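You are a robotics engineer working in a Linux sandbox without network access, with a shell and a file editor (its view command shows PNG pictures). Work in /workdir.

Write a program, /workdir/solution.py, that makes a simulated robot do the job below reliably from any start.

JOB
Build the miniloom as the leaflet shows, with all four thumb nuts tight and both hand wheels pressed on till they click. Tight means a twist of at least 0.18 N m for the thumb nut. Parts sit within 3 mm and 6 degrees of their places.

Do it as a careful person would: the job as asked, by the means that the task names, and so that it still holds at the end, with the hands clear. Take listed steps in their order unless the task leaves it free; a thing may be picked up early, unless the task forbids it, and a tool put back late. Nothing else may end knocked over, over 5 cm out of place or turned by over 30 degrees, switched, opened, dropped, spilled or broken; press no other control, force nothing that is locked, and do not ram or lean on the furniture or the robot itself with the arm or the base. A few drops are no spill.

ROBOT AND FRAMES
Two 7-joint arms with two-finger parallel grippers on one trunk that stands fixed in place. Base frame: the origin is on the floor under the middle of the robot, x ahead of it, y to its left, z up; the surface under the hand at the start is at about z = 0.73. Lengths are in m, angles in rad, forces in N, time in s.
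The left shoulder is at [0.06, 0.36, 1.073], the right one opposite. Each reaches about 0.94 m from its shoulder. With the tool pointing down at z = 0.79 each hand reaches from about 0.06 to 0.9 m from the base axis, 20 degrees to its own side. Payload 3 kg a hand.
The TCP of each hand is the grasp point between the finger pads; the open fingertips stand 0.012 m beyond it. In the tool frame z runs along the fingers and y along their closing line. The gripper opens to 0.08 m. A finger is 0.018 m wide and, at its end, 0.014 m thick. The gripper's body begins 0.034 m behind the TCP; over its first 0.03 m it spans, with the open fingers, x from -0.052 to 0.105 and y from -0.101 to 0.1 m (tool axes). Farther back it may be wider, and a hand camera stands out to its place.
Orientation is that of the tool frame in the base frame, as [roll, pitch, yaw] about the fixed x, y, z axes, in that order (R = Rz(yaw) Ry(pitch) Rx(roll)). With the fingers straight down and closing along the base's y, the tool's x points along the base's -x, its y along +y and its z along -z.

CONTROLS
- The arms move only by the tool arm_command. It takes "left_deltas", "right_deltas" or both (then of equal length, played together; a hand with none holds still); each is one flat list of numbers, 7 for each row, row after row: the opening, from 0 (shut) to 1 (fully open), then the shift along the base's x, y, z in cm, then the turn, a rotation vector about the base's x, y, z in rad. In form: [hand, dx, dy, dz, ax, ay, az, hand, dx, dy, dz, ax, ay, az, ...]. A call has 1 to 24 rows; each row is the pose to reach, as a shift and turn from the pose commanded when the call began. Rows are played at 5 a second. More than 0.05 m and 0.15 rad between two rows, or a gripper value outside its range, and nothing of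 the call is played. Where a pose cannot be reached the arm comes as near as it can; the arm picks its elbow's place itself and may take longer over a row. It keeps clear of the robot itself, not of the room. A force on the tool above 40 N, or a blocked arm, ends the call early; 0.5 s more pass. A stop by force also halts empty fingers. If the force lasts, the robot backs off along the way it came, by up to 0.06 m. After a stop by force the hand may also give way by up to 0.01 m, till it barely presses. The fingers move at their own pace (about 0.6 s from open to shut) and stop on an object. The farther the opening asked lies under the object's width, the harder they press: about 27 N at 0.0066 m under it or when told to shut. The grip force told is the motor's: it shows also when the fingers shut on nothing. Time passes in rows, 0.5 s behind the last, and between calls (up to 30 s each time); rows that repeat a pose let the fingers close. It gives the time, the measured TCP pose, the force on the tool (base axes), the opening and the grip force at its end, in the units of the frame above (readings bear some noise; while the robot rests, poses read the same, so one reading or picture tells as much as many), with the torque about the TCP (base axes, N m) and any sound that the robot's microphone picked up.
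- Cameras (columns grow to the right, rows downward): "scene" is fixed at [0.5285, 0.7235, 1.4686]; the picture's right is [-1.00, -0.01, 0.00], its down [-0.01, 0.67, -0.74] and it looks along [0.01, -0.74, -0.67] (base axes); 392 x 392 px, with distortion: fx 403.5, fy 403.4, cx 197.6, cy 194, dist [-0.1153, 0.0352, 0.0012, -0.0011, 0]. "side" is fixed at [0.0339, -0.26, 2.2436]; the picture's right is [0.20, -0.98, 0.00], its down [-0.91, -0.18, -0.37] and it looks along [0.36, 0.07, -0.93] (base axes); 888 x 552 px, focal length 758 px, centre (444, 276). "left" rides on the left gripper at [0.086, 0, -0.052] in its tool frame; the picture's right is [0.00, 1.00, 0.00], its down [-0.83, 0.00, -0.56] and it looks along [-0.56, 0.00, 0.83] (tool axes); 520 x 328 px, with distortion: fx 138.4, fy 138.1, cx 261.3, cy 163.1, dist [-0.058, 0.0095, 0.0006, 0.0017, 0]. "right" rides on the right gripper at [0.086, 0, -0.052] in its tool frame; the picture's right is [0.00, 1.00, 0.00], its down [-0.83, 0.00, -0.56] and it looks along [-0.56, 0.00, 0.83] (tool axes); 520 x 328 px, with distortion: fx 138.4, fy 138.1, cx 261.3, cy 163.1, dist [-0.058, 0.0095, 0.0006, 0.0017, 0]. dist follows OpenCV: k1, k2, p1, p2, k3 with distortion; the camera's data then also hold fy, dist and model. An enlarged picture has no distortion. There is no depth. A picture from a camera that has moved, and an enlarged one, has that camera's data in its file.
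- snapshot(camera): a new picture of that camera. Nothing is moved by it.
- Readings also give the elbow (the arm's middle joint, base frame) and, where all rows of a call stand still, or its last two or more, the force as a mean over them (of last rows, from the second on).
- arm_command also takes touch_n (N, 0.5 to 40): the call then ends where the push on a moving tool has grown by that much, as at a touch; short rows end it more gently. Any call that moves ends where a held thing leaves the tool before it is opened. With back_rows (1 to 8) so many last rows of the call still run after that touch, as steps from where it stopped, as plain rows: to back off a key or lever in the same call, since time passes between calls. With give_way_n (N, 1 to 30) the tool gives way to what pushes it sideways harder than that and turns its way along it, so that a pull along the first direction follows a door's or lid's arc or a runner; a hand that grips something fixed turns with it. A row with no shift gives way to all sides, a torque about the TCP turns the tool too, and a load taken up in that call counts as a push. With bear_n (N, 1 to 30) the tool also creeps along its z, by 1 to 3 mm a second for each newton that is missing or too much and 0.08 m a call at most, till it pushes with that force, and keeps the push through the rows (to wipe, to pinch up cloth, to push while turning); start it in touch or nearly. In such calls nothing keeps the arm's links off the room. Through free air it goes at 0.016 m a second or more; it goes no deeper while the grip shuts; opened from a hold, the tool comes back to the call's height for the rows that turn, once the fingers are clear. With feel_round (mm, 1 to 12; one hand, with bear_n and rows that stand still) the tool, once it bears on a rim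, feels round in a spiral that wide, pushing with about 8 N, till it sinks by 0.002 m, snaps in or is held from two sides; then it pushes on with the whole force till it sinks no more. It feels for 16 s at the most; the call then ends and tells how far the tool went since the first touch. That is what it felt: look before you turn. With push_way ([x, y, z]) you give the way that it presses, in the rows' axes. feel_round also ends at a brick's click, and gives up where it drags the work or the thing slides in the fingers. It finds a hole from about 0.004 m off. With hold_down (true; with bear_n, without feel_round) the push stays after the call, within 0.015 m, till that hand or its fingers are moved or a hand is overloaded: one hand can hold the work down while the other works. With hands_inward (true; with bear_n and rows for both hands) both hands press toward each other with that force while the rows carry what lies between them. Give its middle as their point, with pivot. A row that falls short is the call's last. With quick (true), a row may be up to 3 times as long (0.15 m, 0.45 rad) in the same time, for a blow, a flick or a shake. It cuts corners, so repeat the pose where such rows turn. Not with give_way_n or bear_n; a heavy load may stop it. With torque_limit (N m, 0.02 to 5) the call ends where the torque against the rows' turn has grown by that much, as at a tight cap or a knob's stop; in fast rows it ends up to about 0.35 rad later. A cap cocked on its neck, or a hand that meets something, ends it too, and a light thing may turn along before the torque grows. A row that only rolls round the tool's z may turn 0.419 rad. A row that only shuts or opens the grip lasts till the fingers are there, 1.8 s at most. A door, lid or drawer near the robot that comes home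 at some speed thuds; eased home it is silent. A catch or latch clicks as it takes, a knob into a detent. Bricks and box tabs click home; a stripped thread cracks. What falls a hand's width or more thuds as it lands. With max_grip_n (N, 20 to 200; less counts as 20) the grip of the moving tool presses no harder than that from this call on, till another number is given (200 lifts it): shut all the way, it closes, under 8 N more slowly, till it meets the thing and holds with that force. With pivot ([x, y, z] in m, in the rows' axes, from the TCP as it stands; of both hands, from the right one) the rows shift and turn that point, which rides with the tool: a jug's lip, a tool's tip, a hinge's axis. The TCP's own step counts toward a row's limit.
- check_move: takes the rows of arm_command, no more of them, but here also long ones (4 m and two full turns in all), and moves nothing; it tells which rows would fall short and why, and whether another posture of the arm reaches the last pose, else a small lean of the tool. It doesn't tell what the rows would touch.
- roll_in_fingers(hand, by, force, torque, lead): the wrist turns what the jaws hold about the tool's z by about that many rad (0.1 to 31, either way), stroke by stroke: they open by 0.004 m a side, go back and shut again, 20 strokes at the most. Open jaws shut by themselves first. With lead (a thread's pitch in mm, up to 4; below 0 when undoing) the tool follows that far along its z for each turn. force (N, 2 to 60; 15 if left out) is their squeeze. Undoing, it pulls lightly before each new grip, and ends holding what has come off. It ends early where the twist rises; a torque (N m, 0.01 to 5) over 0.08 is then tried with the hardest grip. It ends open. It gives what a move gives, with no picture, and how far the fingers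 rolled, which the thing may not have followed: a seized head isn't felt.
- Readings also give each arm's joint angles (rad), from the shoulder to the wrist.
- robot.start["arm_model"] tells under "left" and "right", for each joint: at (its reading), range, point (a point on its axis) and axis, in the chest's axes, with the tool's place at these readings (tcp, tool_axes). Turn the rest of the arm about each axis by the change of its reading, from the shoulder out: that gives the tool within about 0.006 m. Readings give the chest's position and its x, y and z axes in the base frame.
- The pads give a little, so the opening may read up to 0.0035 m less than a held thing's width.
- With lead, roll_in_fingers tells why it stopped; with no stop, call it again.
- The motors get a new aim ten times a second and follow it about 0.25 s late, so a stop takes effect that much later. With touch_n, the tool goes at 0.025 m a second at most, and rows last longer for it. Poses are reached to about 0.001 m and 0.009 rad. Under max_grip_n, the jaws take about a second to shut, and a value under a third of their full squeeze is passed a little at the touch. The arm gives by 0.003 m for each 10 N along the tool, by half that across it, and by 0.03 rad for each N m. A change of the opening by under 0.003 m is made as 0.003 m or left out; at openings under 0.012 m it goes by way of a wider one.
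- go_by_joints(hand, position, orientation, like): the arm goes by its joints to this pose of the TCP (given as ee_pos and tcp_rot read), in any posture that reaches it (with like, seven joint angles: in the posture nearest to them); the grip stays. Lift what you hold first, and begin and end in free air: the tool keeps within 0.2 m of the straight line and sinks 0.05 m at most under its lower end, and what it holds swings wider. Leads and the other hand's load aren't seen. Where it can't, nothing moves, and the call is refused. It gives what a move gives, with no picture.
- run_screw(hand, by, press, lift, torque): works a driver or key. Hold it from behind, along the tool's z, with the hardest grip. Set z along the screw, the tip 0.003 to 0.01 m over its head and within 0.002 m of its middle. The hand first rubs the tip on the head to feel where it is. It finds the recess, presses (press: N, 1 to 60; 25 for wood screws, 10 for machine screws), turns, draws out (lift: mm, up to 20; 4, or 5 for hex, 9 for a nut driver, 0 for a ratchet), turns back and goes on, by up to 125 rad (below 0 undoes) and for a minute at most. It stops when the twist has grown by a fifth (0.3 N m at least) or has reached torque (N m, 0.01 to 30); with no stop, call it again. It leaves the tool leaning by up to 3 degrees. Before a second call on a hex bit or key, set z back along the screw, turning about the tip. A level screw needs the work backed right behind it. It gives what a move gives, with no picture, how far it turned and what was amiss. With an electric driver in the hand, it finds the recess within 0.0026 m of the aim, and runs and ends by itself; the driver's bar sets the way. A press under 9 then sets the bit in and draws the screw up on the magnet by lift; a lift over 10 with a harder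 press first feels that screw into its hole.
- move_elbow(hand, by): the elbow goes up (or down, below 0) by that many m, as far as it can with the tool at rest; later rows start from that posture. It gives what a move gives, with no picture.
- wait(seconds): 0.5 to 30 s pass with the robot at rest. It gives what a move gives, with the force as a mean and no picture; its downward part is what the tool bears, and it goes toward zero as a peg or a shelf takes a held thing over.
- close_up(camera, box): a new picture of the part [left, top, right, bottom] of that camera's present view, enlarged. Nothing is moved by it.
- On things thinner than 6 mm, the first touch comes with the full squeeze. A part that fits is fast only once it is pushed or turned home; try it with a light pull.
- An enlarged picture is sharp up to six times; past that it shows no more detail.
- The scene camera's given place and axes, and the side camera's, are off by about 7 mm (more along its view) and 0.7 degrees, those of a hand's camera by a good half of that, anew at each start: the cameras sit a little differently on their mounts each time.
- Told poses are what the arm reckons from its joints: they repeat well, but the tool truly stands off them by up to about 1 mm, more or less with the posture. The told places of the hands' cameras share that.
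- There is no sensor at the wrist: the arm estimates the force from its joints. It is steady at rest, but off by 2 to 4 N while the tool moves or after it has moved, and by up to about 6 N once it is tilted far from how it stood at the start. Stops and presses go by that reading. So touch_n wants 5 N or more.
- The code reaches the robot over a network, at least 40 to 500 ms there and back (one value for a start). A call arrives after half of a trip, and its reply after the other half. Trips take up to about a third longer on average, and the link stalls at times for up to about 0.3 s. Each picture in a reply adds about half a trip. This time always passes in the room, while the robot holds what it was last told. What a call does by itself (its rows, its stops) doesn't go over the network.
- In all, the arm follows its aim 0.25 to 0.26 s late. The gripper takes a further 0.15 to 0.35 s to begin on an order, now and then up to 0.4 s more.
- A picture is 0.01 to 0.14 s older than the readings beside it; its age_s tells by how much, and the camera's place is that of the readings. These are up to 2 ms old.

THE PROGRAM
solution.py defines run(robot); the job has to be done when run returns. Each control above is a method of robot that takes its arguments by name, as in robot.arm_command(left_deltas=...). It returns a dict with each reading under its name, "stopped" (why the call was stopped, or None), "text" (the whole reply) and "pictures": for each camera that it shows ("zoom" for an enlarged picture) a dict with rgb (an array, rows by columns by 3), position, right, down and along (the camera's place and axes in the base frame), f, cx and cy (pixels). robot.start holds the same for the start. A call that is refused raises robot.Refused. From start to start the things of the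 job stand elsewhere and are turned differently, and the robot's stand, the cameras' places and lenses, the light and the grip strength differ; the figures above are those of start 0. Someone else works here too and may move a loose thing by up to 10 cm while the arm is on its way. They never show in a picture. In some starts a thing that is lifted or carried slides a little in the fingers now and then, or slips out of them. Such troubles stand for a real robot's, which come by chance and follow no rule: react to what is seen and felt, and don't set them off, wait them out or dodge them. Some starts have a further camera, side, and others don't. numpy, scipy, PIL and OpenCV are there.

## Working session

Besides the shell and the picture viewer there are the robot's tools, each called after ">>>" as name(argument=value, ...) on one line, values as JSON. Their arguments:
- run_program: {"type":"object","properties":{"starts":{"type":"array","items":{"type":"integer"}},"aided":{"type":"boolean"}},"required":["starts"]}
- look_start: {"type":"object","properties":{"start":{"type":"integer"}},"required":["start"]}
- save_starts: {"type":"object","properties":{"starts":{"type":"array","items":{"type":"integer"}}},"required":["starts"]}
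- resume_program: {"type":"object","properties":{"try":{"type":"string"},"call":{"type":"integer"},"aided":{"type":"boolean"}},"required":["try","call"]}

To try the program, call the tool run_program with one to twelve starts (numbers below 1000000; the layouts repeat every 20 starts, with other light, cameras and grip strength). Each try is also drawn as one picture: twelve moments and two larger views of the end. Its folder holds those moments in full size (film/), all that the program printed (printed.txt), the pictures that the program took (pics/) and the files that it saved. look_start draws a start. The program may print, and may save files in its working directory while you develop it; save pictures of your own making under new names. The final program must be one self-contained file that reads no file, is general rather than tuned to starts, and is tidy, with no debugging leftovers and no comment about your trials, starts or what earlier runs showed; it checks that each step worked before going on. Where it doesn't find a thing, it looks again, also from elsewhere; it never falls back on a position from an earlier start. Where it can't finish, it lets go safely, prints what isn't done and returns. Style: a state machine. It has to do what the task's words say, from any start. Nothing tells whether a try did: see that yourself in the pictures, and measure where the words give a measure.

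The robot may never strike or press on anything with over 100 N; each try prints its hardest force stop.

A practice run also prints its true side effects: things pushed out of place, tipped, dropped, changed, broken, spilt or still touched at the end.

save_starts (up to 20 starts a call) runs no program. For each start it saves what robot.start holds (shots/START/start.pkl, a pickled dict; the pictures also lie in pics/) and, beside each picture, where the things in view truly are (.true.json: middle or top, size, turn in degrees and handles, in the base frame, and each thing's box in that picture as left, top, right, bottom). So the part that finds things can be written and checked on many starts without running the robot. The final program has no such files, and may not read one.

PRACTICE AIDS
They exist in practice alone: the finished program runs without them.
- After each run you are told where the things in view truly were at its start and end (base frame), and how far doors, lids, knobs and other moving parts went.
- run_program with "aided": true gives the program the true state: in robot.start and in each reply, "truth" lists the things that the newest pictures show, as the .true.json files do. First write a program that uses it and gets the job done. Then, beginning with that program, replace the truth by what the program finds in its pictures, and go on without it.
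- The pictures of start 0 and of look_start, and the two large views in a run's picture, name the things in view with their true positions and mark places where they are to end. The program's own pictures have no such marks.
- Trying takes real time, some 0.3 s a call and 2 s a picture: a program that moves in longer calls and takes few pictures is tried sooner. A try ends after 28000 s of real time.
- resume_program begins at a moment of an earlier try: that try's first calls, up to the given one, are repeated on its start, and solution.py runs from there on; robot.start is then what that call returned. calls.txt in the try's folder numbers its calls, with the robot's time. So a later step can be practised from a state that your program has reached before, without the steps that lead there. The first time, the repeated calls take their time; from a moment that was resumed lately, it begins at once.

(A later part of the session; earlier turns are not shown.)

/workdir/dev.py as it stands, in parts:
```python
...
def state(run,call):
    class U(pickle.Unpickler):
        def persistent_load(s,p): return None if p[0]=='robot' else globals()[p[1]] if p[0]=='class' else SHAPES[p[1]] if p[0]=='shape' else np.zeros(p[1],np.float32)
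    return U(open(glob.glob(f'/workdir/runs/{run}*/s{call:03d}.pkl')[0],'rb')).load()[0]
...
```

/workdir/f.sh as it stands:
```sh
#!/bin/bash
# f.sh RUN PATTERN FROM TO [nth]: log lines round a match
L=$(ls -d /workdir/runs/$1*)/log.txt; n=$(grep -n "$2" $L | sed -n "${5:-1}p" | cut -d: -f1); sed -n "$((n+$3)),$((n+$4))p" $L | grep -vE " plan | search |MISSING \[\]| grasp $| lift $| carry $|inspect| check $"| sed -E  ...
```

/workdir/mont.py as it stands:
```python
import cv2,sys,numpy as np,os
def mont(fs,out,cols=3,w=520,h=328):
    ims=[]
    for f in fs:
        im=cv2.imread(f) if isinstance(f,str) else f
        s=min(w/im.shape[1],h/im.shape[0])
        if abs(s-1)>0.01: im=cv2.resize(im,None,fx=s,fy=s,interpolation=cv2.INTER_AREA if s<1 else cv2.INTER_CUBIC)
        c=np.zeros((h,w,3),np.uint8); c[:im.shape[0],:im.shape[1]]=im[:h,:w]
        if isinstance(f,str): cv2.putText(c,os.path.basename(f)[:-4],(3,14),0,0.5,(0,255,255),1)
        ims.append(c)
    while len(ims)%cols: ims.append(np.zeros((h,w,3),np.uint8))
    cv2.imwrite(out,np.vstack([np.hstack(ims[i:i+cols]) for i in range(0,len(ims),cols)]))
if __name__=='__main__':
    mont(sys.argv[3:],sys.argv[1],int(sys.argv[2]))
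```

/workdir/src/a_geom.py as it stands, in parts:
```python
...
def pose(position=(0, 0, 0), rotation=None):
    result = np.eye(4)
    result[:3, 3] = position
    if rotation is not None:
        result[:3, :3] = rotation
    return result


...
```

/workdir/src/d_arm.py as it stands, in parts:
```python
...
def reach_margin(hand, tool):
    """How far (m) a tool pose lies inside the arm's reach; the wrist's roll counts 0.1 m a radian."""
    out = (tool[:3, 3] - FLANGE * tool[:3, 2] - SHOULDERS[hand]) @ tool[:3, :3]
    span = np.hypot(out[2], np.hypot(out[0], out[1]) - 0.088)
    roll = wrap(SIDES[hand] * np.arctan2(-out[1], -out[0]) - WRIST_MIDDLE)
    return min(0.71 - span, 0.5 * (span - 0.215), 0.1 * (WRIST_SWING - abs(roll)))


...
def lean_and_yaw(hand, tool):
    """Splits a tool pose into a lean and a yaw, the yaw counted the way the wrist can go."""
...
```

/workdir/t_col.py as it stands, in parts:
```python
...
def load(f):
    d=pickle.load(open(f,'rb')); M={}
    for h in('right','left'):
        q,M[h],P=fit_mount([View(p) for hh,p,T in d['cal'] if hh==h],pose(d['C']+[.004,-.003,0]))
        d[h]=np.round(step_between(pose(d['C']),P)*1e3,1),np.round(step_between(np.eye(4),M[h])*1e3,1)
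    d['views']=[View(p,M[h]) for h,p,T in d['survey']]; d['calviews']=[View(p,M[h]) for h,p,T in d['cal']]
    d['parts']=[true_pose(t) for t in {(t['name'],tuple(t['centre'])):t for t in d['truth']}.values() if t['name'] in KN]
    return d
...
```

```bash
cd /workdir && sed -n 222,275p runs/034_start143/log.txt | cut -c1-220; sed -n 300,308p runs/034_start143/calls.txt | cut -c1-600
```

```text
   locate nut [0.64, 0.45, 0.96] [-2.1, 0.2, 0.2, -0.0, 0.0, 29.2]
   locate nut [0.87, 0.84, 0.96] [-0.2, 0.0, 0.1, -0.0, 0.0, -6.0]
287 t560 r508 grasp 
290 t568 r511 lift 
291 t569 r513 carry 
291 t569 r513 sight short -88.2 err [-31.5, 337.1, 0.0, 4.7, 2.9, 1530.7] F [-0.3, -0.4, -2.6] w 25.2
   reach: right hand out of reach, approached as far as the arm can: row 1
   reach: right hand out of reach, approached as far as the arm can: row 1
   held [0.9, 0.84] 56 [1.2, 0.6, -2.1, -0.1, -169.9, -0.0]
   loom [0.76, 0.68] 484 [-4.0, 3.5, 0.5, -2.3, 0.3, 3.1]
296 t582 r531 align short 38.9 err [-2.4, -3.4, 0.0, 169.2, 6.0, 1.2] F [-0.2, -0.7, -1.0] w 25.2
   held [0.99, 0.96] 56 [-0.2, 0.5, 0.3, 0.0, 3.9, 0.1]
   loom [0.81, 0.7] 542 [-3.9, 3.9, 0.4, -1.8, 0.0, -1.0]
299 t587 r534 insert short 14.7 err [-0.6, 0.2, 0.0, -3.2, -1.6, 3.9] F [-0.5, -0.3, 1.0] w 25.2 q [1.2, 0.1, -0.2, 2.6, -0.1, 0.6, -0.5]
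   stop: stopped in row 6 (right hand): the force on the tool changed by as much as was asked; the commanded pose now l
      at [0.6, 0.2, 12.9]
   stop: stopped in row 3 (right hand): it sank and bears again, or is held from two sides; the commanded pose is now t
   feel: the right tool went since the first touch: [-0.0015, -0.0002, -0.0068] | stopped in row 3 (right hand): it sank and bears again, or is held from two sides; the commanded pose is now the measured one
      at [-0.6, 0.5, 6.3]
301 t592 r552 screw short 6.3 err [-0.6, 0.5, 0.0, -3.2, 3.6, -2.9] F [-0.8, -0.5, 1.5] w 25.2 h 6.3 proofs 0 roll 0.3 gf 29.4
304 t598 r571 regrip short 5.6 err [0.8, -1.2, 0.0, -0.6, -2.8, -2089.3] F [-1.0, -0.5, -0.4] w 37.2 h 5.9 proofs 0 roll 1.9 gf 0.0
307 t601 r573 recover  q [0.9, 0.0, 0.1, 2.8, -0.3, 0.2, -2.6]
309 t604 r574 plan 
309 t604 r574 search 
   loom [0.77, 0.71] 1808 [-4.1, 3.3, -0.2, -3.2, 0.5, 2.9]
   cand nut False [0.87, 0.95, 0.66] [292.0, -23.0, 850.0] [0.0, 0.0, 1.0]
   MISSING [] 0
320 t625 r586 plan 
320 t625 r586 approach == right nut mid 0 pitch 0 cost 1.0 from [-113.0, -87.0, 100.0] to [-112.0, -87.0, 94.0] 
323 t631 r589 inspect  q [1.2, -0.2, -0.2, 2.7, -0.1, 0.6, -2.9]
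   locate nut [0.97, 0.97, 0.97] [0.2, 0.1, 0.1, 0.0, -0.0, 12.3]
   locate nut [0.77, 0.61, 0.97] [-1.7, -1.2, 0.2, -0.0, 0.0, -95.8]
   locate nut [0.77, 0.61, 0.97] [-1.5, -1.3, 0.2, -0.0, 0.0, -90.7]
   locate nut [0.97, 0.97, 0.97] [0.0, 0.3, 0.1, 0.0, -0.0, 15.5]
325 t631 r590 grasp 
328 t639 r598 lift 
329 t641 r607 carry 
329 t641 r607 sight short 24.5 err [0.2, -1.3, 0.0, 14.6, -1.7, 2337.9] F [2.4, 1.2, -7.1] w 25.2
   held [0.89, 0.83] 60 [5.7, 0.1, -0.6, -0.1, 81.0, 0.0]
   loom [0.31, 0.24] 482 [-5.7, 2.6, -0.2, -0.0, -0.2, -8.2]
332 t647 r625 recover  q [1.0, -0.1, -0.1, 2.7, 0.0, 0.5, -0.6]
332 t647 r625 withdraw 
   loom [0.31, 0.24] 482 [-5.7, 2.6, -0.2, -0.0, -0.2, -8.2]
   stop: stopped in row 3 (right hand): the held thing left the tool; the commanded pose is now the measured one
      at [-0.8, -5.1, 147.5]
333 t649 r633 recover  q [1.1, -0.3, -0.1, 2.6, -0.1, 0.8, -0.6]
334 t651 r634 plan 
334 t651 r634 search 
   loom [0.22, 0.22] 1820 [-5.7, 1.2, -0.6, -0.7, -0.4, -1.6]
   cand nut False [0.55, 0.49, 0.73] [547.0, -26.0, 744.0] [-0.91, -0.34, 0.23]
   cand nut False [0.45, 0.4, 0.69] [533.0, -34.0, 759.0] [-0.91, -0.3, 0.29]
   cand nut False [0.44, 0.42, 0.64] [522.0, -43.0, 791.0] [-0.47, 0.82, -0.32]
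   cand nut False [0.55, 0.49, 0.73] [547.0, -26.0, 744.0] [-0.91, -0.34, 0.23]
   cand nut False [0.45, 0.4, 0.69] [533.0, -34.0, 759.0] [-0.91, -0.3, 0.29]
300 591.9 s arm_command
301 593.3 s arm_command
302 595.4 s arm_command
303 597.6 s arm_command
304 600.7 s arm_command
305 600.9 s close_up
306 602.5 s arm_command
307 604.1 s arm_command
308 609.1 s arm_command
```

```bash
cd /workdir && cat dev.py | head -80; python3 - <<'E'
from dev import *
for c in (301,304,307,309):
    B,n=state('034_start143',c)
    a=B.arm
    print(c,n,np.round(a.pose[:3,3],4),np.round(lean_and_yaw(a.hand,a.pose)[0],3),round(lean_and_yaw(a.hand,a.pose)[1],2),np.round(a.joints,2))
import pickle
s=pickle.load(open('shots/3/start.pkl','rb'))
print([j['range'] for j in s['arm_model']['right']['joints']] if 'joints' in s['arm_model']['right'] else s['arm_model']['right'])
E
```

```text
import glob,json,os,sys
for _f in sorted(glob.glob('/workdir/src/*.py')): exec(compile(open(_f).read(),_f,'exec'))
from mont import mont
def pic(f):
    j=json.load(open(f[:-3]+'json')); j['rgb']=cv2.imread(f)[...,::-1].copy(); return j
def ray(v,px):
    d=np.r_[(np.array(px)-v.centre)/v.focal,1]; return v.camera[:3,:3]@d
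def hit(v,px,axis,val):
    d=ray(v,px); return v.eye+d*(val-v.eye[axis])/d[axis]
def overlay(v,bodies,s=2,others=()):
    im=cv2.resize(v.rgb[...,::-1].astype(np.uint8),None,fx=s,fy=s,interpolation=cv2.INTER_CUBIC)
    for i,(sh,T) in enumerate(bodies):
        e=Edges(v,sh,T,[b for k,b in enumerate(bodies) if k!=i]+list(others))
        px=v.project(carry(T,sh.points[e.index]))[0]
        for p,o in zip(px,e.outline): cv2.circle(im,tuple(np.int32(((p+.5)*s-.5)*16)),12,(255,0,255) if o else (255,255,0),-1,cv2.LINE_AA,4)
    return im
def ortho(v,origin,u,w,ur,wr,ppm=4,grid=10):
    a=np.arange(ur[0]*ppm,ur[1]*ppm)/ppm; b=np.arange(wr[1]*ppm,wr[0]*ppm,-1)/ppm
    P=np.array(origin)+MM*(a[None,:,None]*np.array(u)+b[:,None,None]*np.array(w))
    px,ok=v.project(P); im=(sample(v.rgb,px)*ok[...,None])[...,::-1].astype(np.uint8).copy(); o=im.copy()
    for i,x in enumerate(a):
        if x%grid==0: o[:,i]=255; cv2.putText(im,f'{x:.0f}',(i+1,10),0,0.33,(0,255,255),1) if x%(2*grid)==0 else 0
    for i,x in enumerate(b):
        if x%grid==0: o[i]=255; cv2.putText(im,f'{x:.0f}',(1,i-1),0,0.33,(0,255,255),1)
    return cv2.addWeighted(im,0.8,o,0.2,0)
import pickle
Grasp.rough=False
def state(run,call):
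    class U(pickle.Unpickler):
        def persistent_load(s,p): return None if p[0]=='robot' else globals()[p[1]] if p[0]=='class' else SHAPES[p[1]] if p[0]=='shape' else np.zeros(p[1],np.float32)
    return U(open(glob.glob(f'/workdir/runs/{run}*/s{call:03d}.pkl')[0],'rb')).load()[0]
def r1(x,n=1): return np.round(np.asarray(x,float),n).tolist()
CAM=pose((.086,0,-.052),np.array([[0,1,0],[-.829,0,-.559],[-.559,0,.829]]).T)
def views_of(run,a,b,B,hands=None):
    d=glob.glob(f'/workdir/runs/{run}*')[0]; out=[]
    if os.path.exists(d+'/looks.pkl'):
        f=open(d+'/looks.pkl','rb'); L=[]
        while f.peek(1): L.append(pickle.load(f))
        J={f:json.load(open(f)) for f in glob.glob(d+'/pics/*.json') if 'true' not in f}
        for n,meta,mount,tool,width in L:
            if a<n<=b:
                f=min(J,key=lambda f:length(np.subtract(J[f]['position'],meta['position']))+abs(J[f]['cx']-meta['cx'])+abs(J[f].get('age_s',0)-meta.get('age_s',0))+length(np.subtract(J[f]['right'],meta['right'])))
                v=View(pic(f[:-4]+'png'),mount,[(fingers(round(width*1e3)),tool),(PALM_BODY,tool)]); v.n=n; out.append(v)
        return out
    calls=[int(l.split()[0]) for l in open(d+'/calls.txt') if 'close_up' in l or 'snapshot' in l]
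    for n,f in zip(calls,sorted(f for f in glob.glob(d+'/pics/*.png') if '/000_' not in f)):
        if a<n<=b:
            v=View(pic(f)); tool=v.told@inverse(CAM); h={'L':'left','R':'right'}[hands[len(out)]]
            v.remount(B.arms[h].mount); v.blockers=[(fingers(80),tool),(PALM_BODY,tool)]; v.n=n; out.append(v)
    return out
KN={'side frame':'frame','keeper strip':'keeper','cross rail':'rail','loom beam':'beam','heddle block':'block','stretcher':'stretcher','small heddle':'heddle','thumb nut':'nut','hand wheel':'wheel'}
def true_body(t):
    k=KN[t['name']]; yaw=t['yaw']+{'frame':90,'keeper':90,'beam':-90,'block':90,'wheel':180}.get(k,0)
    R=turn(Z*np.radians(yaw)); c=SHAPES[k].corners; mid=(c.min(0)+c.max(0))/2
    b=Body(k,pose(np.array(t['centre'])-R@mid,R)); b.t=t; return b
def looks(run):
    f=open(glob.glob(f'/workdir/runs/{run}*')[0]+'/looks.pkl','rb'); L=[]
    while f.peek(1): L.append(pickle.load(f))
    return L
def truth_of(run,a,b):
    T={(t['name'],tuple(np.round(t['centre'],2))):t for n,m,*_ in looks(run) if a<n<=b for t in m['truth'] or () if t['name'] in KN}
    return [true_body(t) for t in T.values()]
def steps(run):
    return [(int(l.split()[0]),l.split()[3]) for l in open(glob.glob(f'/workdir/runs/{run}*')[0]+'/log.txt') if l[:1].isdigit()]
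def spans(run,name):
    S=steps(run); return [(a,b) for (a,n),(b,_) in zip(S,S[1:]) if n==name]
def tile(ims,cols,w,out='pics/a.jpg'):
    ims=[cv2.resize(i,(w,int(w*ims[0].shape[0]/ims[0].shape[1])),interpolation=cv2.INTER_AREA) for i in ims]; ims+=[ims[0]*0]*(-len(ims)%cols)
    cv2.imwrite('/workdir/'+out,np.vstack([np.hstack(ims[i:i+cols]) for i in range(0,len(ims),cols)]))
bgr=lambda v:v.rgb[...,::-1].astype(np.uint8)Traceback (most recent call last):
  File "<stdin>", line 3, in <module>
TypeError: cannot unpack non-iterable Builder object
```

```bash
cd /workdir; python3 - <<'E'
from dev import *
for c in (301,304,307,309):
    B=state('034_start143',c)
    a=B.arm
    print(c,np.round(a.pose[:3,3],4),np.round(lean_and_yaw(a.hand,a.pose)[0],3),round(lean_and_yaw(a.hand,a.pose)[1],2),np.round(a.joints,2), round(reach_margin(a.hand,a.pose),3))
import pickle
s=pickle.load(open('shots/3/start.pkl','rb'))
print(s['arm_model']['right'])
E
```

```text
301 [ 0.2933 -0.0188  0.8574] [-0.171  0.004  0.   ] 1.57 [ 1.16  0.09 -0.17  2.59 -0.13  0.62 -0.46] 0.071
304 [ 0.2947 -0.0205  0.8567] [ 0.081  0.145 -0.   ] -0.52 [ 1.13  0.06 -0.18  2.66  0.39  0.47  1.12] 0.051
307 [ 0.2932 -0.02    0.8564] [ 0.098 -0.134  0.   ] 3.8 [ 0.86  0.04  0.07  2.78 -0.3   0.18 -2.57] 0.04
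309 [ 0.2928 -0.0191  0.9161] [ 0.097 -0.136  0.   ] 3.79 [ 0.96 -0.16  0.02  2.78 -0.15  0.37 -2.69] 0.04
{'at': [0.10926, -0.148, 0.08744, 2.37696, 0.01641, 0.91193, 0.1878], 'range': [[-2.86234, 2.86234], [-1.72788, 1.72788], [-2.86234, 2.86234], [0.10472, 3.03687], [-2.86234, 2.86234], [-0.57596, 3.12414], [-3.64774, 2.07694]], 'point': [[0.06, -0.36, 0.0], [0.06, -0.36, 0.0], [0.0137, -0.3651, 0.3125], [0.0937, -0.3491, 0.3247], [0.4415, -0.2823, 0.1549], [0.4415, -0.2823, 0.1549], [0.528, -0.266, 0.0479]], 'axis': [[0.0, 0.0, 1.0], [-0.1091, 0.994, 0.0], [-0.1466, -0.0161, 0.9891], [-0.1946, 0.9808, -0.0129], [0.7772, 0.1461, -0.6121], [-0.1847, 0.9828, 0.0001], [0.0002, 0.0001, -1.0]], 'slides': [False, False, False, False, False, False, False], 'tcp': [0.528, -0.266, -0.0521], 'tool_axes': [[-1.0, 0.0021, -0.0002], [0.0021, 1.0, 0.0001], [0.0002, 0.0001, -1.0]]}
```

```bash
cd /workdir; cat src/f_plan.py
```

```text
# ---------------------------------------------------------------- choosing the next move

# For the long parts (mm): width, level of the fingertips, places along the part for the fingers, and
# where along the tool's x the part's middle is best held, so that the camera looks down on its end.
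LONG_GRIPS = {
    'frame': (16, 44, (20, 34, 48, 82), 20),
    'stretcher': (12, -17, (0, 20, 40, 55, 70, 85), -20),
    'beam': (26, -10, (10, 25, 40, 50, 60, 70), -10),
    'keeper': (16, -3.3, (15, 30, 45, 60, 75, 90, 105, 118), -30),
    'rail': (24, -4, (12, 28, 44, 60, 74, 86, 98), -12),
    'heddle': (8, -16, (5, 25, 45, 65), -25),
}
# Ways to pinch a part that has fallen over: closing direction, width, depth of the fingertips, and places (mm).
PINCHES = {
    'frame': [(Z, 66, 6.5, [(s * x, 0, 33) for s in BOTH for x in (20, 43)])],
    'stretcher': [(way, width, 4.5, [(s * x, 0, z) for s in BOTH for x in (30, 50, 70)])
                  for way, width, z in ((Z, 30, -15), (Y, 12, -8))],
    'keeper': [(Z, 10, 6, [(s * x, 0, 0) for s in BOTH for x in (30, 55, 80, 115)])],
    'rail': [(Z, 12, 6, [(s * x, 0, 0) for s in BOTH for x in (30, 52, 74)])],
    'nut': [(turn(Z * np.radians(yaw)) @ X, 26, 2.5, [(0, 0, 2)]) for yaw in range(0, 180, 15)],
    'wheel': [(Z, 42, 4, [(0, 0, 0)])],
    'block': [(way, width, 6, [(0, 0, z) for z in (8, 16)]) for way, width in ((X, 36), (Y, 16))],
    'heddle': [(Z, 18, 2.7, [(s * 94, 0, -9) for s in BOTH])],
}
MEETING = np.array([0.45, 0, 1.08])
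FINGER_ROOM, PALM_ROOM, AMPLE_ROOM = 1 * MM, 4 * MM, 6 * MM
EASY, FEASIBLE = 5.0, 99.0


class Grasp:
    """A way to hold a part: `tool` is the tool's pose in the part's frame. In a rough grasp the part may roll."""

    def __init__(self, rotation, tips, width, cost, up=Z, rough=False):
        self.tool = pose((np.array(tips) + 9 * abs(rotation[:, 0] @ up) * up) * MM, rotation) @ at(0, 0, -12)
        self.width, self.cost, self.rough = width, cost, rough


def tool_turned(yaw, pitch):
    return turn(Z * np.radians(yaw)) @ turn(Y * np.radians(pitch)) @ DOWN


@functools.lru_cache(maxsize=None)
def grasps(kind):
    """The ways to hold a kind of part, the best first."""
    found = []
    if kind in LONG_GRIPS:
        width, level, places, best = LONG_GRIPS[kind]
        for place, side, yaw, pitch in itertools.product(places, BOTH, (0, 180), (0, 12, -12, 25, -25, 40, -40)):
            middle = side * place * (1 if yaw == 0 else -1)
            cost = abs(middle - best) / 50 + max(place - 55, 0) / 30 + abs(pitch) / 20
            found.append(Grasp(tool_turned(yaw, pitch), (side * place, 0, level), width, cost))
    elif kind == 'nut':
        for yaw, pitch in itertools.product(range(0, 360, 15), (0, 15, -15, 30, -30)):
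            found.append(Grasp(tool_turned(yaw, pitch), (0, 0, -3.5), 26, abs(pitch) / 20))
    elif kind == 'block':
        for yaw, level, pitch in itertools.product(range(0, 360, 90), (26, 38), (0, 15, -15, 30, -30, 45, -45)):
            cost = abs(pitch) / 20 + (yaw % 180) / 180 + (level - 26) / 15
            found.append(Grasp(tool_turned(yaw, pitch), (0, 0, level), 36 if yaw % 180 else 16, cost))
    else:
        for roll, lean, yaw in itertools.product(range(-30, 31, 10), (30, 37, 44, 52, 60), (180, 0)):
            rotation = turn(X * np.radians(roll)) @ turn(Y * np.radians(lean)) @ tool_turned(yaw, 0)
            found.append(Grasp(rotation, (0, 0, 0), 42, abs(roll) / 30 + (lean - 30) / 30 + (yaw == 0) * 2))
            found[-1].tool[:3, 3] = np.array([9, 0, 3.5]) * MM
    return clear_of_hand(kind, found)


@functools.lru_cache(maxsize=None)
def pinches(kind):
    """The ways to take a part from the side or from below, in order to hand it over."""
    found = []
    for closing, width, depth, places in PINCHES.get(kind, ()):
        for place, side, lean, sense in itertools.product(places, range(4), (0, 18, -18, 36, -36), BOTH):
            up = turn(closing * side * np.pi / 2) @ (Y if closing[2] else Z)
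            along = turn(closing * np.radians(lean)) @ -up
            rotation = np.c_[np.cross(sense * closing, along), sense * closing, along]
            found.append(Grasp(rotation, place - depth * up, width, EASY + abs(lean) / 20 + abs(place[0]) / 50, up))
    return clear_of_hand(kind, found)


def headings(kind, frame):
    """Level frames with their x along a part as it lies; level jaws can close along their y."""
    axes = frame[:3, {'nut': [2], 'block': [2, 0, 1]}.get(kind, [0])].T
    return [pose(frame[:3, 3], turn(Z * np.arctan2(axis[1], axis[0]))) for axis in axes]


def rough_grasps(kind, frame, heading):
    """The ways to take a part with level jaws, however it lies."""
    found, floor = [], (TABLE_Z - frame[2, 3]) / MM + 1
    x, y, z = carry(inverse(heading) @ frame, SHAPES[kind].skin).T / MM
    for place in np.linspace(x.min() + 6, x.max() - 6, 17) if kind in LONG_GRIPS else [x.mean()]:
        across, up = y[np.abs(x - place) < 9], z[np.abs(x - place) < 9]
        contact = min(up[np.abs(across - side) < 0.5].max() for side in (across.min(), across.max()))
        for doubt, level in enumerate(np.unique(np.maximum([contact - 8, contact - 4, up.max() - 9], floor))):
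            held = across[up > level]
            if not len(held) or not np.ptp(across) - 4 < np.ptp(held) < 70:
                continue
            for yaw, pitch in itertools.product((0, 180), range(-48, 49, 12)):
                cost = 3 + doubt + abs(place - x.mean()) / 40 + abs(pitch) / 30
                tips = place, (held.min() + held.max()) / 2, level
                found.append(Grasp(tool_turned(yaw, pitch), tips, round(np.ptp(held)), cost, rough=True))
                found[-1].tool = inverse(frame) @ heading @ found[-1].tool
    return clear_of_hand(kind, found)


def clear_of_hand(kind, found):
    def clear(grasp):
        points = carry(inverse(grasp.tool), SHAPES[kind].skin)
        return PALM.distance(points).min() > 3 * MM and fingers(grasp.width + 5).distance(points).min() > 0

    return sorted(filter(clear, found), key=lambda grasp: grasp.cost)


@functools.lru_cache(maxsize=None)
def can_share(first, second):
    """Whether two hands can hold a part at once with these grasps, and each can draw back."""
    for back, (own, other) in itertools.product((0, 15, 35, 60), ((first, second), (second, first))):
        points = carry(at(0, 0, back) @ inverse(own.tool) @ other.tool, np.vstack([PALM.skin, fingers(other.width).skin]))
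        if PALM.distance(points).min() < PALM_ROOM or fingers(own.width + 12).distance(points).min() < 2 * MM:
            return False
    return True


def meeting(holds):
    """The part's pose in the air at which the hands best reach it with their grasps, or None."""
    left, right = holds['left'].tool, holds['right'].tool
    across = Rotation.align_vectors([Y], [unit(carry(left, -FLANGE * Z) - carry(right, -FLANGE * Z))])[0].as_matrix()
    rated = []
    for spin in np.radians(range(0, 360, 15)):
        frame = pose(MEETING, turn(Y * spin) @ across) @ pose(-(left[:3, 3] + right[:3, 3]) / 2)
        tools = {hand: frame @ grasp.tool for hand, grasp in holds.items()}
        margin = min(reach_margin(hand, tool @ at(0, 0, back)) for hand, tool in tools.items() for back in (0, -130))
        if margin > 0.01 and all(tool[2, 2] < 0.2 and tool[0, 2] > -0.4 for tool in tools.values()):
            rated.append((min(margin, 0.06) - 0.01 * sum(tool[2, 2] for tool in tools.values()), frame))
    return max(rated, key=lambda pair: pair[0], default=(0, None))[1]


def likenesses(kind):
    """The turns of a part that leave it as good as before."""
    if kind == 'wheel':
        return [pose(rotation=turn(X * np.radians(roll))) for roll in range(-30, 31, 10)]
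    return [at(0, 0, 0, yaw) for yaw in range(0, 360, {'beam': 360, 'nut': 45}.get(kind, 180))]


def on_peg(kind, frame):
    return kind == 'wheel' and abs(frame[1, 0]) > 0.9 and frame[2, 3] > TABLE_Z + 0.026


def way_out(kind, frame):
    """The direction in which a part leaves its seat or rest."""
    return frame[:3, 0] if on_peg(kind, frame) else Z


def way_in(tool):
    """The most nearly upward direction in which the fingers slide along what is between them."""
    return unit(Z - tool[2, 1] * tool[:3, 1])


class Site:
    """A place where a part lies or may go, among other bodies. It rates the grasps there."""

    def __init__(self, kind, frame, bodies, part=None, seat=None):
        self.kind, self.frame, self.bodies, self.part, self.seat = kind, frame, bodies, part, seat
        self.known = {}

    def crowd(self):
        skins = [body.skin for body in self.bodies]
        points, owners = np.vstack(skins), np.repeat(np.arange(len(skins)), [len(skin) for skin in skins])
        near = length(points - self.frame[:3, 3]) < 0.25 + 0.6 * (points[:, 2] - TABLE_Z)
        near &= points[:, 2] > self.frame[2, 3] - 0.04
        return points[near], owners[near]

    def gaps(self, grasp):
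        """For each body: how much room to spare it leaves the hand on its way in."""
        if grasp not in self.known:
            points, owners = self.crowd
            tool, gaps = self.frame @ grasp.tool, np.full(len(self.bodies), AMPLE_ROOM)
            out = 0.02 * way_out(self.kind, self.frame)
            for shift in (0 * out, out, out + 0.025 * way_in(tool)):
                x, y, z = local = tool[:3, :3].T @ (points - tool[:3, 3] - shift).T
                close = (np.abs(y) < 0.113) & (x > -0.073) & (x < 0.12) & (z < 0.02)
                for shape, room, chosen in ((PALM, PALM_ROOM, close & (z < -0.023)),
                                            (fingers(grasp.width + 5), FINGER_ROOM, close & (np.abs(x) < 0.017))):
                    if chosen.any():
                        np.minimum.at(gaps, owners[chosen], shape.distance(local[:, chosen].T) - room)
                if gaps.min() < 0:
                    break
            self.known[grasp] = gaps
        return self.known[grasp]

    def strain(self, hand, grasp):
        """What the grasp costs here apart from the neighbours; infinite where it can't be made."""
        tool = self.frame @ grasp.tool
        margin = reach_margin(hand, tool)
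        tilted = self.seat is not None and (abs(tool[2, 1]) > 0.05 or self.kind == 'nut' and abs(tool[2, 0]) > 0.05)
        bracing = self.seat is not None and self.kind == 'wheel' and hand == 'left'
        if margin < 0 or tilted or bracing or carry(tool, PALM.corners)[:, 2].min() < TABLE_Z + 2 * PALM_ROOM \
                or carry(tool, fingers(grasp.width + 5).corners)[:, 2].min() < TABLE_Z + 0.5 * MM:
            return np.inf
        return max(1 - margin / 0.03, 0) + 0.5 * length(tool[:3, 3] - SHOULDERS[hand])

    def cost(self, hand, grasp):
        strain = self.strain(hand, grasp)
        gap = self.gaps(grasp).min() if strain < np.inf else -1
        return strain + 1 - gap / AMPLE_ROOM if gap >= 0 else np.inf

    def takes(self, holds, limit):
        return any(grasp.cost + self.cost(hand, grasp) < limit for grasp in holds if grasp.cost < limit for hand in SIDES)

    def usable(self, limit):
        return self.takes(grasps(self.kind) + pinches(self.kind), limit)

    def opening(self, grasp):
        return (grasp.width + 5) * MM + max(self.gaps(grasp).min(), 0)


class Transfer:
    """One pick and place. With a `sequel`, the place is in the air, where the other hand takes over."""

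    def __init__(self, hand, grasp, source, target, cost, sequel=None):
        self.hand, self.grasp, self.source, self.target, self.cost = hand, grasp, source, target, cost
        self.part, self.kind, self.sequel = source.part, source.kind, sequel


class Planner:
    """Chooses the next transfer: a part to its seat, or something that must be moved first."""

    def __init__(self, bench):
        self.bench, self.barred = bench, []

    def bar(self, hand, tool):
        """Notes a tool pose that has not worked out."""
        self.barred.append((hand, tool))

    def is_barred(self, hand, tool):
        return any(hand == other and length(step_between(bad, tool) / ([0.008] * 3 + [0.1] * 3)) < 1
                   for other, bad in self.barred)

    def source(self, part, bodies=None):
        return Site(part.kind, part.frame, self.bench.bodies(part) if bodies is None else bodies, part)

    def sources(self, part):
        """A wheel that lies flat may be taken as if turned any way round."""
        rolls = range(0, 360, 20) if part.kind == 'wheel' and not part.upright else (0,)
        return [Site(part.kind, part.frame @ pose(rotation=turn(X * np.radians(roll))), self.bench.bodies(part), part)
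                for roll in rolls]

    def seats(self, kind, seats=None):
        bench = self.bench
        bodies = bench.when_due(kind) + [part for part in bench.loose if part.kind != kind == bench.next_kind()]
        return [Site(kind, bench.plate.frame @ seat @ twist, bodies, seat=seat @ twist)
                for seat in seats or bench.free_seats(kind) for twist in likenesses(kind)]

    def cheapest(self, sites, hand, grasp):
        rated = [(site.cost(hand, grasp), site) for site in sites if not self.is_barred(hand, site.frame @ grasp.tool)]
        return min(rated, key=lambda pair: pair[0], default=(np.inf, None))

    def best(self, sources, targets, limit, holds=None):
        """The cheapest transfer by one hand, under the limit, from any of the sources to any of the targets."""
        chosen = None
        for grasp, hand in itertools.product(holds or grasps(sources[0].kind), SIDES):
            cost, ends = grasp.cost, []
            for sites in (sources, targets):
                extra, site = self.cheapest(sites if cost < limit else (), hand, grasp)
                cost, ends = cost + extra, ends + [site]
            if cost < limit:
                chosen, limit = Transfer(hand, grasp, *ends, cost), cost
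        return chosen

    def by_both_hands(self, sources, targets):
        """A transfer in which one hand takes the part as it lies and the other puts it in its place."""
        def options(sites, holds):
            rated = [(*self.cheapest(sites, hand, grasp), hand, grasp) for grasp in holds for hand in SIDES]
            return [(cost + grasp.cost, site, hand, grasp) for cost, site, hand, grasp in rated if cost < np.inf]

        kind = sources[0].kind
        picks = options(sources, grasps(kind) + pinches(kind))
        pairs = itertools.product(picks, options(targets, grasps(kind)) if picks else ())
        for (cost, source, giver, first), (more, target, taker, second) in sorted(pairs, key=lambda pair: pair[0][0] + pair[1][0]):
            frame = meeting({giver: first, taker: second}) if giver != taker and can_share(first, second) else None
            if frame is not None and not self.is_barred(giver, frame @ first.tool):
                air = Site(kind, frame, [], source.part)
                return Transfer(giver, first, source, air, cost + more, Transfer(taker, second, air, target, more))
        return None

    def refuge(self, job, held):
        """A place to put down the part that the job has in hand, or None."""
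        frames = [[job.source.frame]] if job.source.bodies and job.kind != 'nut' else []
        frames += [[frame @ twist for twist in likenesses(kind)] for kind, frame in self.bench.rests
                   if kind == job.kind and not overlaps(Body(kind, frame), self.bench.bodies(job.part))]
        frames += self.spots(job.part) if job.kind != 'heddle' else []
        actual = copy.copy(job.grasp)
        actual.tool = pose(inverse(held)[:3, 3] * X + job.grasp.tool[:3, 3] * (Y + Z), held[:3, :3].T)
        for grasp, alike in itertools.product((actual, job.grasp), frames[:60]):
            sites = [Site(job.kind, frame, self.bench.bodies(job.part)) for frame in alike]
            cost, site = self.cheapest(sites, job.hand, grasp)
            if cost < np.inf:
                return site
        return None

    def spots(self, part):
        """Free places for a part, the likeliest first; each is a list of poses that differ only in their turn."""
        bench = self.bench
        rest = next(frame for kind, frame in bench.rests if kind == 'heddle')
        if part.kind == 'heddle' and length((part.frame - rest)[1:3, 3]) < 5 * MM:
            along = part.frame[:3, 0] * np.sign(part.frame[0, 0]) * (1, 1, 0)
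            slides = [rest[0, 3] + offset - part.centre[0] for offset in (0.035, -0.035, 0.08, -0.08)]
            return [[shifted(part.frame, along * slide)] for slide in slides if abs(slide) > 0.02]
        return [] if part.kind in ('frame', 'wheel', 'heddle') else self.free_ground(part, np.eye(4))

    def free_ground(self, part, lie):
        """Spots for a part that is turned by `lie`."""
        bench = self.bench
        relief, rated, skin = Relief(bench.bodies(part)), [], carry(lie, part.shape.skin)
        grid = np.dstack(np.meshgrid(*map(np.arange, bench.low, bench.high - (0.2, 0), (0.01, 0.01)))).reshape(-1, 2)
        for floor, yaw in itertools.product((TABLE_Z, bench.plate.centre[2]), (0, 90)):
            points = grid[:, None] + carry(at(0, 0, 0, yaw), skin[::len(skin) // 120 + 1])[:, :2]
            room = np.minimum(relief.room(floor)[relief.cells(points)].min(1), 0.06)
            edge = np.minimum(points - bench.low, bench.high - points).min((1, 2))
            cost = length(grid - part.centre[:2]) + length(grid - bench.plate.centre[:2]) \
                - 10 * room - 5 * np.minimum(edge, 0.05) + 20 * (floor - TABLE_Z)
            rated += [(cost[i], np.r_[grid[i], floor - skin[:, 2].min()], yaw)
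                      for i in np.flatnonzero((room > 0.014) & (edge > 0.015))]
        chosen = []
        for _, place, yaw in sorted(rated, key=lambda spot: spot[0]):
            if all(length(place - other) > 0.045 or yaw != turned for other, turned in chosen):
                chosen.append((place, yaw))
        return [[pose(place) @ at(0, 0, 0, yaw + half) @ lie for half in (0, 180)] for place, yaw in chosen]

    def fish_out(self, part):
        """A transfer that takes a part anyhow and lays it down in the open, as flat as it can."""
        source, kind = self.source(part), part.kind
        for heading in headings(kind, part.frame):
            holds = [grasp for grasp in rough_grasps(kind, part.frame, heading) if source.takes([grasp], FEASIBLE)]
            lies = [pose(rotation=turn(Y * tilt)) @ inverse(heading) @ part.frame for tilt in np.arange(-1, 1, 0.02)]
            lie = min(lies, key=lambda tilted: part.shape.skin.mean(0) @ tilted[2, :3] - (part.shape.corners @ tilted[2, :3]).min())
            for frames in self.free_ground(part, lie)[:40] if holds else ():
                sites = [Site(kind, frame, source.bodies) for frame in frames]
                plain = rough_grasps(kind, frames[0], headings(kind, frames[0])[0])[:6]
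                transfer = sites[0].takes(plain, FEASIBLE) and self.best([source], sites, FEASIBLE, holds)
                if transfer:
                    return transfer
        return None

    def set_aside(self, part, limit, suits=lambda body: True):
        """A transfer to a free place that suits, from which the part can later go to its seat.
        Failing that, one to a place from which the other hand can take it there."""
        source, kind = self.source(part), part.kind
        if not source.usable(limit):
            return None
        present, seats = self.bench.bodies(part), self.seats(kind)
        later = self.bench.when_due(kind) + [other for other in self.bench.loose if other is not part
                                             and list(SEATS).index(other.kind) >= list(SEATS).index(kind)]
        good, relays = [], []
        for frames in self.spots(part):
            sites = [Site(kind, frame, present) for frame in frames]
            final = [site for site in sites if not self.bench.over_plate(site.frame[:3, 3])
                     and suits(Body(kind, site.frame)) and self.best([Site(kind, site.frame, later)], seats, EASY - 1)]
            transfer = self.best([source], final, limit)
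            if transfer:
                return transfer
            good, relays = good + final, relays + [sites]
            if len(good) > 8 and not part.upright:
                return self.by_both_hands([source], good)
        for sites in relays if good else ():
            transfer = self.best([source], sites, limit)
            if transfer and self.best([transfer.target], good[:12], EASY - 1):
                return transfer
        return None

    def make_room(self, sources, targets, limit, depth=1):
        """A transfer that takes a neighbour out of the way of a grasp at one of the sources."""
        def holds(site):
            rough = [] if site.part.upright else rough_grasps(site.kind, site.frame, headings(site.kind, site.frame)[0])
            return [(site, grasp, hand) for grasp in grasps(site.kind) + pinches(site.kind) + rough for hand in SIDES]

        groups = {}
        for source, grasp, hand in itertools.chain(*map(holds, sources)):
            cost = grasp.cost + source.strain(hand, grasp)
            if cost < limit - 1 and not self.is_barred(hand, source.frame @ grasp.tool):
                blockers = tuple(body for body, gap in zip(source.bodies, source.gaps(grasp)) if gap < 0)
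                if blockers and all(body in self.bench.loose for body in blockers) and (
                        not targets or any(cost + target.cost(hand, grasp) < limit - 1 for target in targets)):
                    groups.setdefault((source, blockers), []).append(grasp)
        ordered = sorted(groups, key=lambda key: len(key[1]))[:5]
        for source, blockers in ordered:
            def suits(body):
                site = Site(source.kind, source.frame, [body])
                return any(site.gaps(grasp)[0] >= AMPLE_ROOM / 2 for grasp in groups[source, blockers])

            for blocker in blockers:
                transfer = self.set_aside(blocker, limit, suits)
                if transfer:
                    return transfer
        for blocker in dict.fromkeys(body for _, blockers in ordered for body in blockers) if depth else ():
            transfer = self.make_room([self.source(blocker)], (), limit, depth - 1)
            if transfer:
                return transfer
        return None

    def shut_in(self):
        """The loose parts that lie on the plate, or that the growing loom would put out of the hands' reach."""
        bench = self.bench
        return [part for part in bench.loose if part.kind not in ('frame', 'wheel', 'heddle', bench.next_kind())
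                and (bench.over_plate(part.centre) or not self.source(part, bench.when_due(part.kind)).usable(EASY - 1))]

    def opening_move(self, sources, shut_in):
        """The frame and seat that leave the most of those parts in reach for the moment."""
        choices = []
        for source, seat in itertools.product(sources, self.bench.free_seats('frame')):
            transfer = self.best([source], self.seats('frame', [seat]), FEASIBLE)
            if transfer:
                after = [Body('frame', transfer.target.frame)]
                freed = sum(self.source(part, self.bench.bodies(part, source.part) + after).usable(EASY)
                            for part in shut_in)
                choices.append((transfer.cost - 10 * freed, transfer))
        return min(choices, key=lambda choice: choice[0], default=(0, None))[1]

    def proposals(self, kind):
        """Transfers, or None where there is no such transfer, the most wanted first. Fallen parts go first."""
        due, seats = [part for part in self.bench.loose if part.kind == kind], self.seats(kind)
        for part in due:
            if not part.upright or self.bench.over_plate(part.centre):
                yield self.best(self.sources(part), seats, FEASIBLE)
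                yield self.by_both_hands(self.sources(part), seats)
                yield self.fish_out(part)
        sources, shut_in = [source for part in due for source in self.sources(part)], self.shut_in()
        for part in shut_in:
            yield self.set_aside(part, FEASIBLE if self.bench.fitted or not part.upright else EASY)
            yield None if part.upright or self.source(part).usable(FEASIBLE) else self.fish_out(part)
        if kind == 'frame' and shut_in:
            yield self.opening_move(sources, shut_in)
        for limit in (EASY, FEASIBLE):
            yield self.best(sources, seats, limit)
            for part in due:
                yield self.set_aside(part, limit)
            yield self.make_room(sources, seats, limit)
            yield self.by_both_hands(sources, seats) if limit == FEASIBLE else None
            yield self.make_room(sources, (), limit)
        yield from (self.fish_out(part) for part in due
                    if kind not in ('frame', 'heddle') and not on_peg(kind, part.frame))

    def next_transfer(self, kind):
        return next(filter(None, self.proposals(kind)), None)
```

```bash
cd /workdir && ./f.sh 034_start120 "set_down" -22 22 $(grep -n "set_down" runs/034_start120/log.txt | wc -l | awk '{print $1-3}')
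```

```text
   stop: stopped in row 3 (right hand): the torque grew by the amount asked; the commanded pose is now the measured one
      at [0.1 -0.7 0.1]
516 t1014 regrip short -0.3 err [0.1 -1.1 0 9.2 8.2 796.7] F [1.1 0.6 -0.5] w 37.1 h 0.3 proofs 1 roll -1.3 gf 0.0
517 t1014 screw short 0.7 err [-0.2 -0.2 0 -0.9 8.4 794.7] F [0.9 2.2 -0.5] w 37.1 h 0.3 proofs 1 roll -1.3 gf 0.1
   stop: stopped in row 3 (right hand): the torque grew by the amount asked; the commanded pose is now the measured one
      at [-0.3 -0.3 0.6]
521 t1023 release short 0.2 err [-0 -0.4 0 4.4 5.8 -14.3] F [-0.9 1.2 0.5] w 37.1 h 0.3 proofs 2 roll -0.5 gf 0.1
   loom [0.76 0.72] 532 [-1 0.6 -0.2 -0.7 -0.5 -5.1]
524 t1027 approach == right nut mid 0 pitch -30 cost 2.1 from [-174 13 -14] to [-192 8 -14] ASIDE
   locate nut [0.97 0.97 0.97] [0.3 0.3 0.3 -0 -0 2.7]
   locate nut [0.66 0.46 0.97] [3.6 -1.2 0.3 -0 -0 37.2]
   locate nut [0.65 0.45 0.97] [3.6 -1 0.3 -0 -0 -6.2]
   locate nut [0.97 0.97 0.97] [-0.5 0.1 0.2 -0 -0 2.6]
   reach: right hand out of reach approached as far as the arm can: row 1
   reach: right hand out of reach approached as far as the arm can: row 1
   reach: right hand out of reach approached as far as the arm can: row 5 (row 5: joint 6 at its end (1 is at the shoulder); short by 0.004 m and 0.0 
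540 t1058 set_down short 44.0 err [1 0.3 0 -2 0.7 1.2] F [-0.3 1.7 -1] w 24.7
   held [0.94 0.89] 58 [1.8 0.1 0.5 0.1 -4.2 -0.2]
   reach: right hand out of reach approached as far as the arm can: row 2 (row 2: joint 6 at its end (1 is at the shoulder); short by 0.003 m and 0.0 
542 t1060 recover  q [0.5 0.5 0 2.7 0 -0.6 -0]
542 t1060 withdraw 
544 t1063 set_down short 41.3 err [0.4 -0.2 0 -0 -3 1.3] F [-2.1 0.9 1] w 24.7
   held [0.88 0.77] 58 [0.3 0.2 -0.1 -0 -2.1 -0.1]
   reach: right hand out of reach approached as far as the arm can: row 3 (row 3: joint 6 at its end (1 is at the shoulder); short by 0.004 m and 0.0 
546 t1064 recover  q [0.6 0.5 -0 2.7 -0 -0.6 0]
546 t1064 withdraw 
   reach: right hand out of reach approached as far as the arm can: row 3 (row 3: joint 6 at its end (1 is at the shoulder); short by 0.01 m and 0.017
548 t1070 set_down short 49.5 err [1.1 0.5 0 -4 3.8 -4.6] F [-0.6 2.5 0.6] w 24.7
   held [0.92 0.63] 57 [0.2 -0.1 -0.2 0.2 -0.7 -0.1]
   reach: right hand out of reach approached as far as the arm can: row 2 (row 2: joint 6 at its end (1 is at the shoulder); short by 0.007 m and 0.0 
550 t1071 recover  q [0.1 0.5 0.3 2.8 0.1 -0.6 -0.2]
550 t1071 withdraw 
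   reach: right hand out of reach approached as far as the arm can: row 2 (row 2: joint 6 at its end (1 is at the shoulder); short by 0.008 m and 0.0 
552 t1076 set_down short 58.5 err [0.4 -1 0 2.7 5.8 3.5] F [0.7 1.8 -0.5] w 24.7
   held [0.87 0.85] 57 [5.1 -0.1 -4.2 0.2 44.3 -0.1]
   reach: right hand out of reach approached as far as the arm can: row 2 (row 2: joint 6 at its end (1 is at the shoulder); short by 0.006 m and 0.01
```

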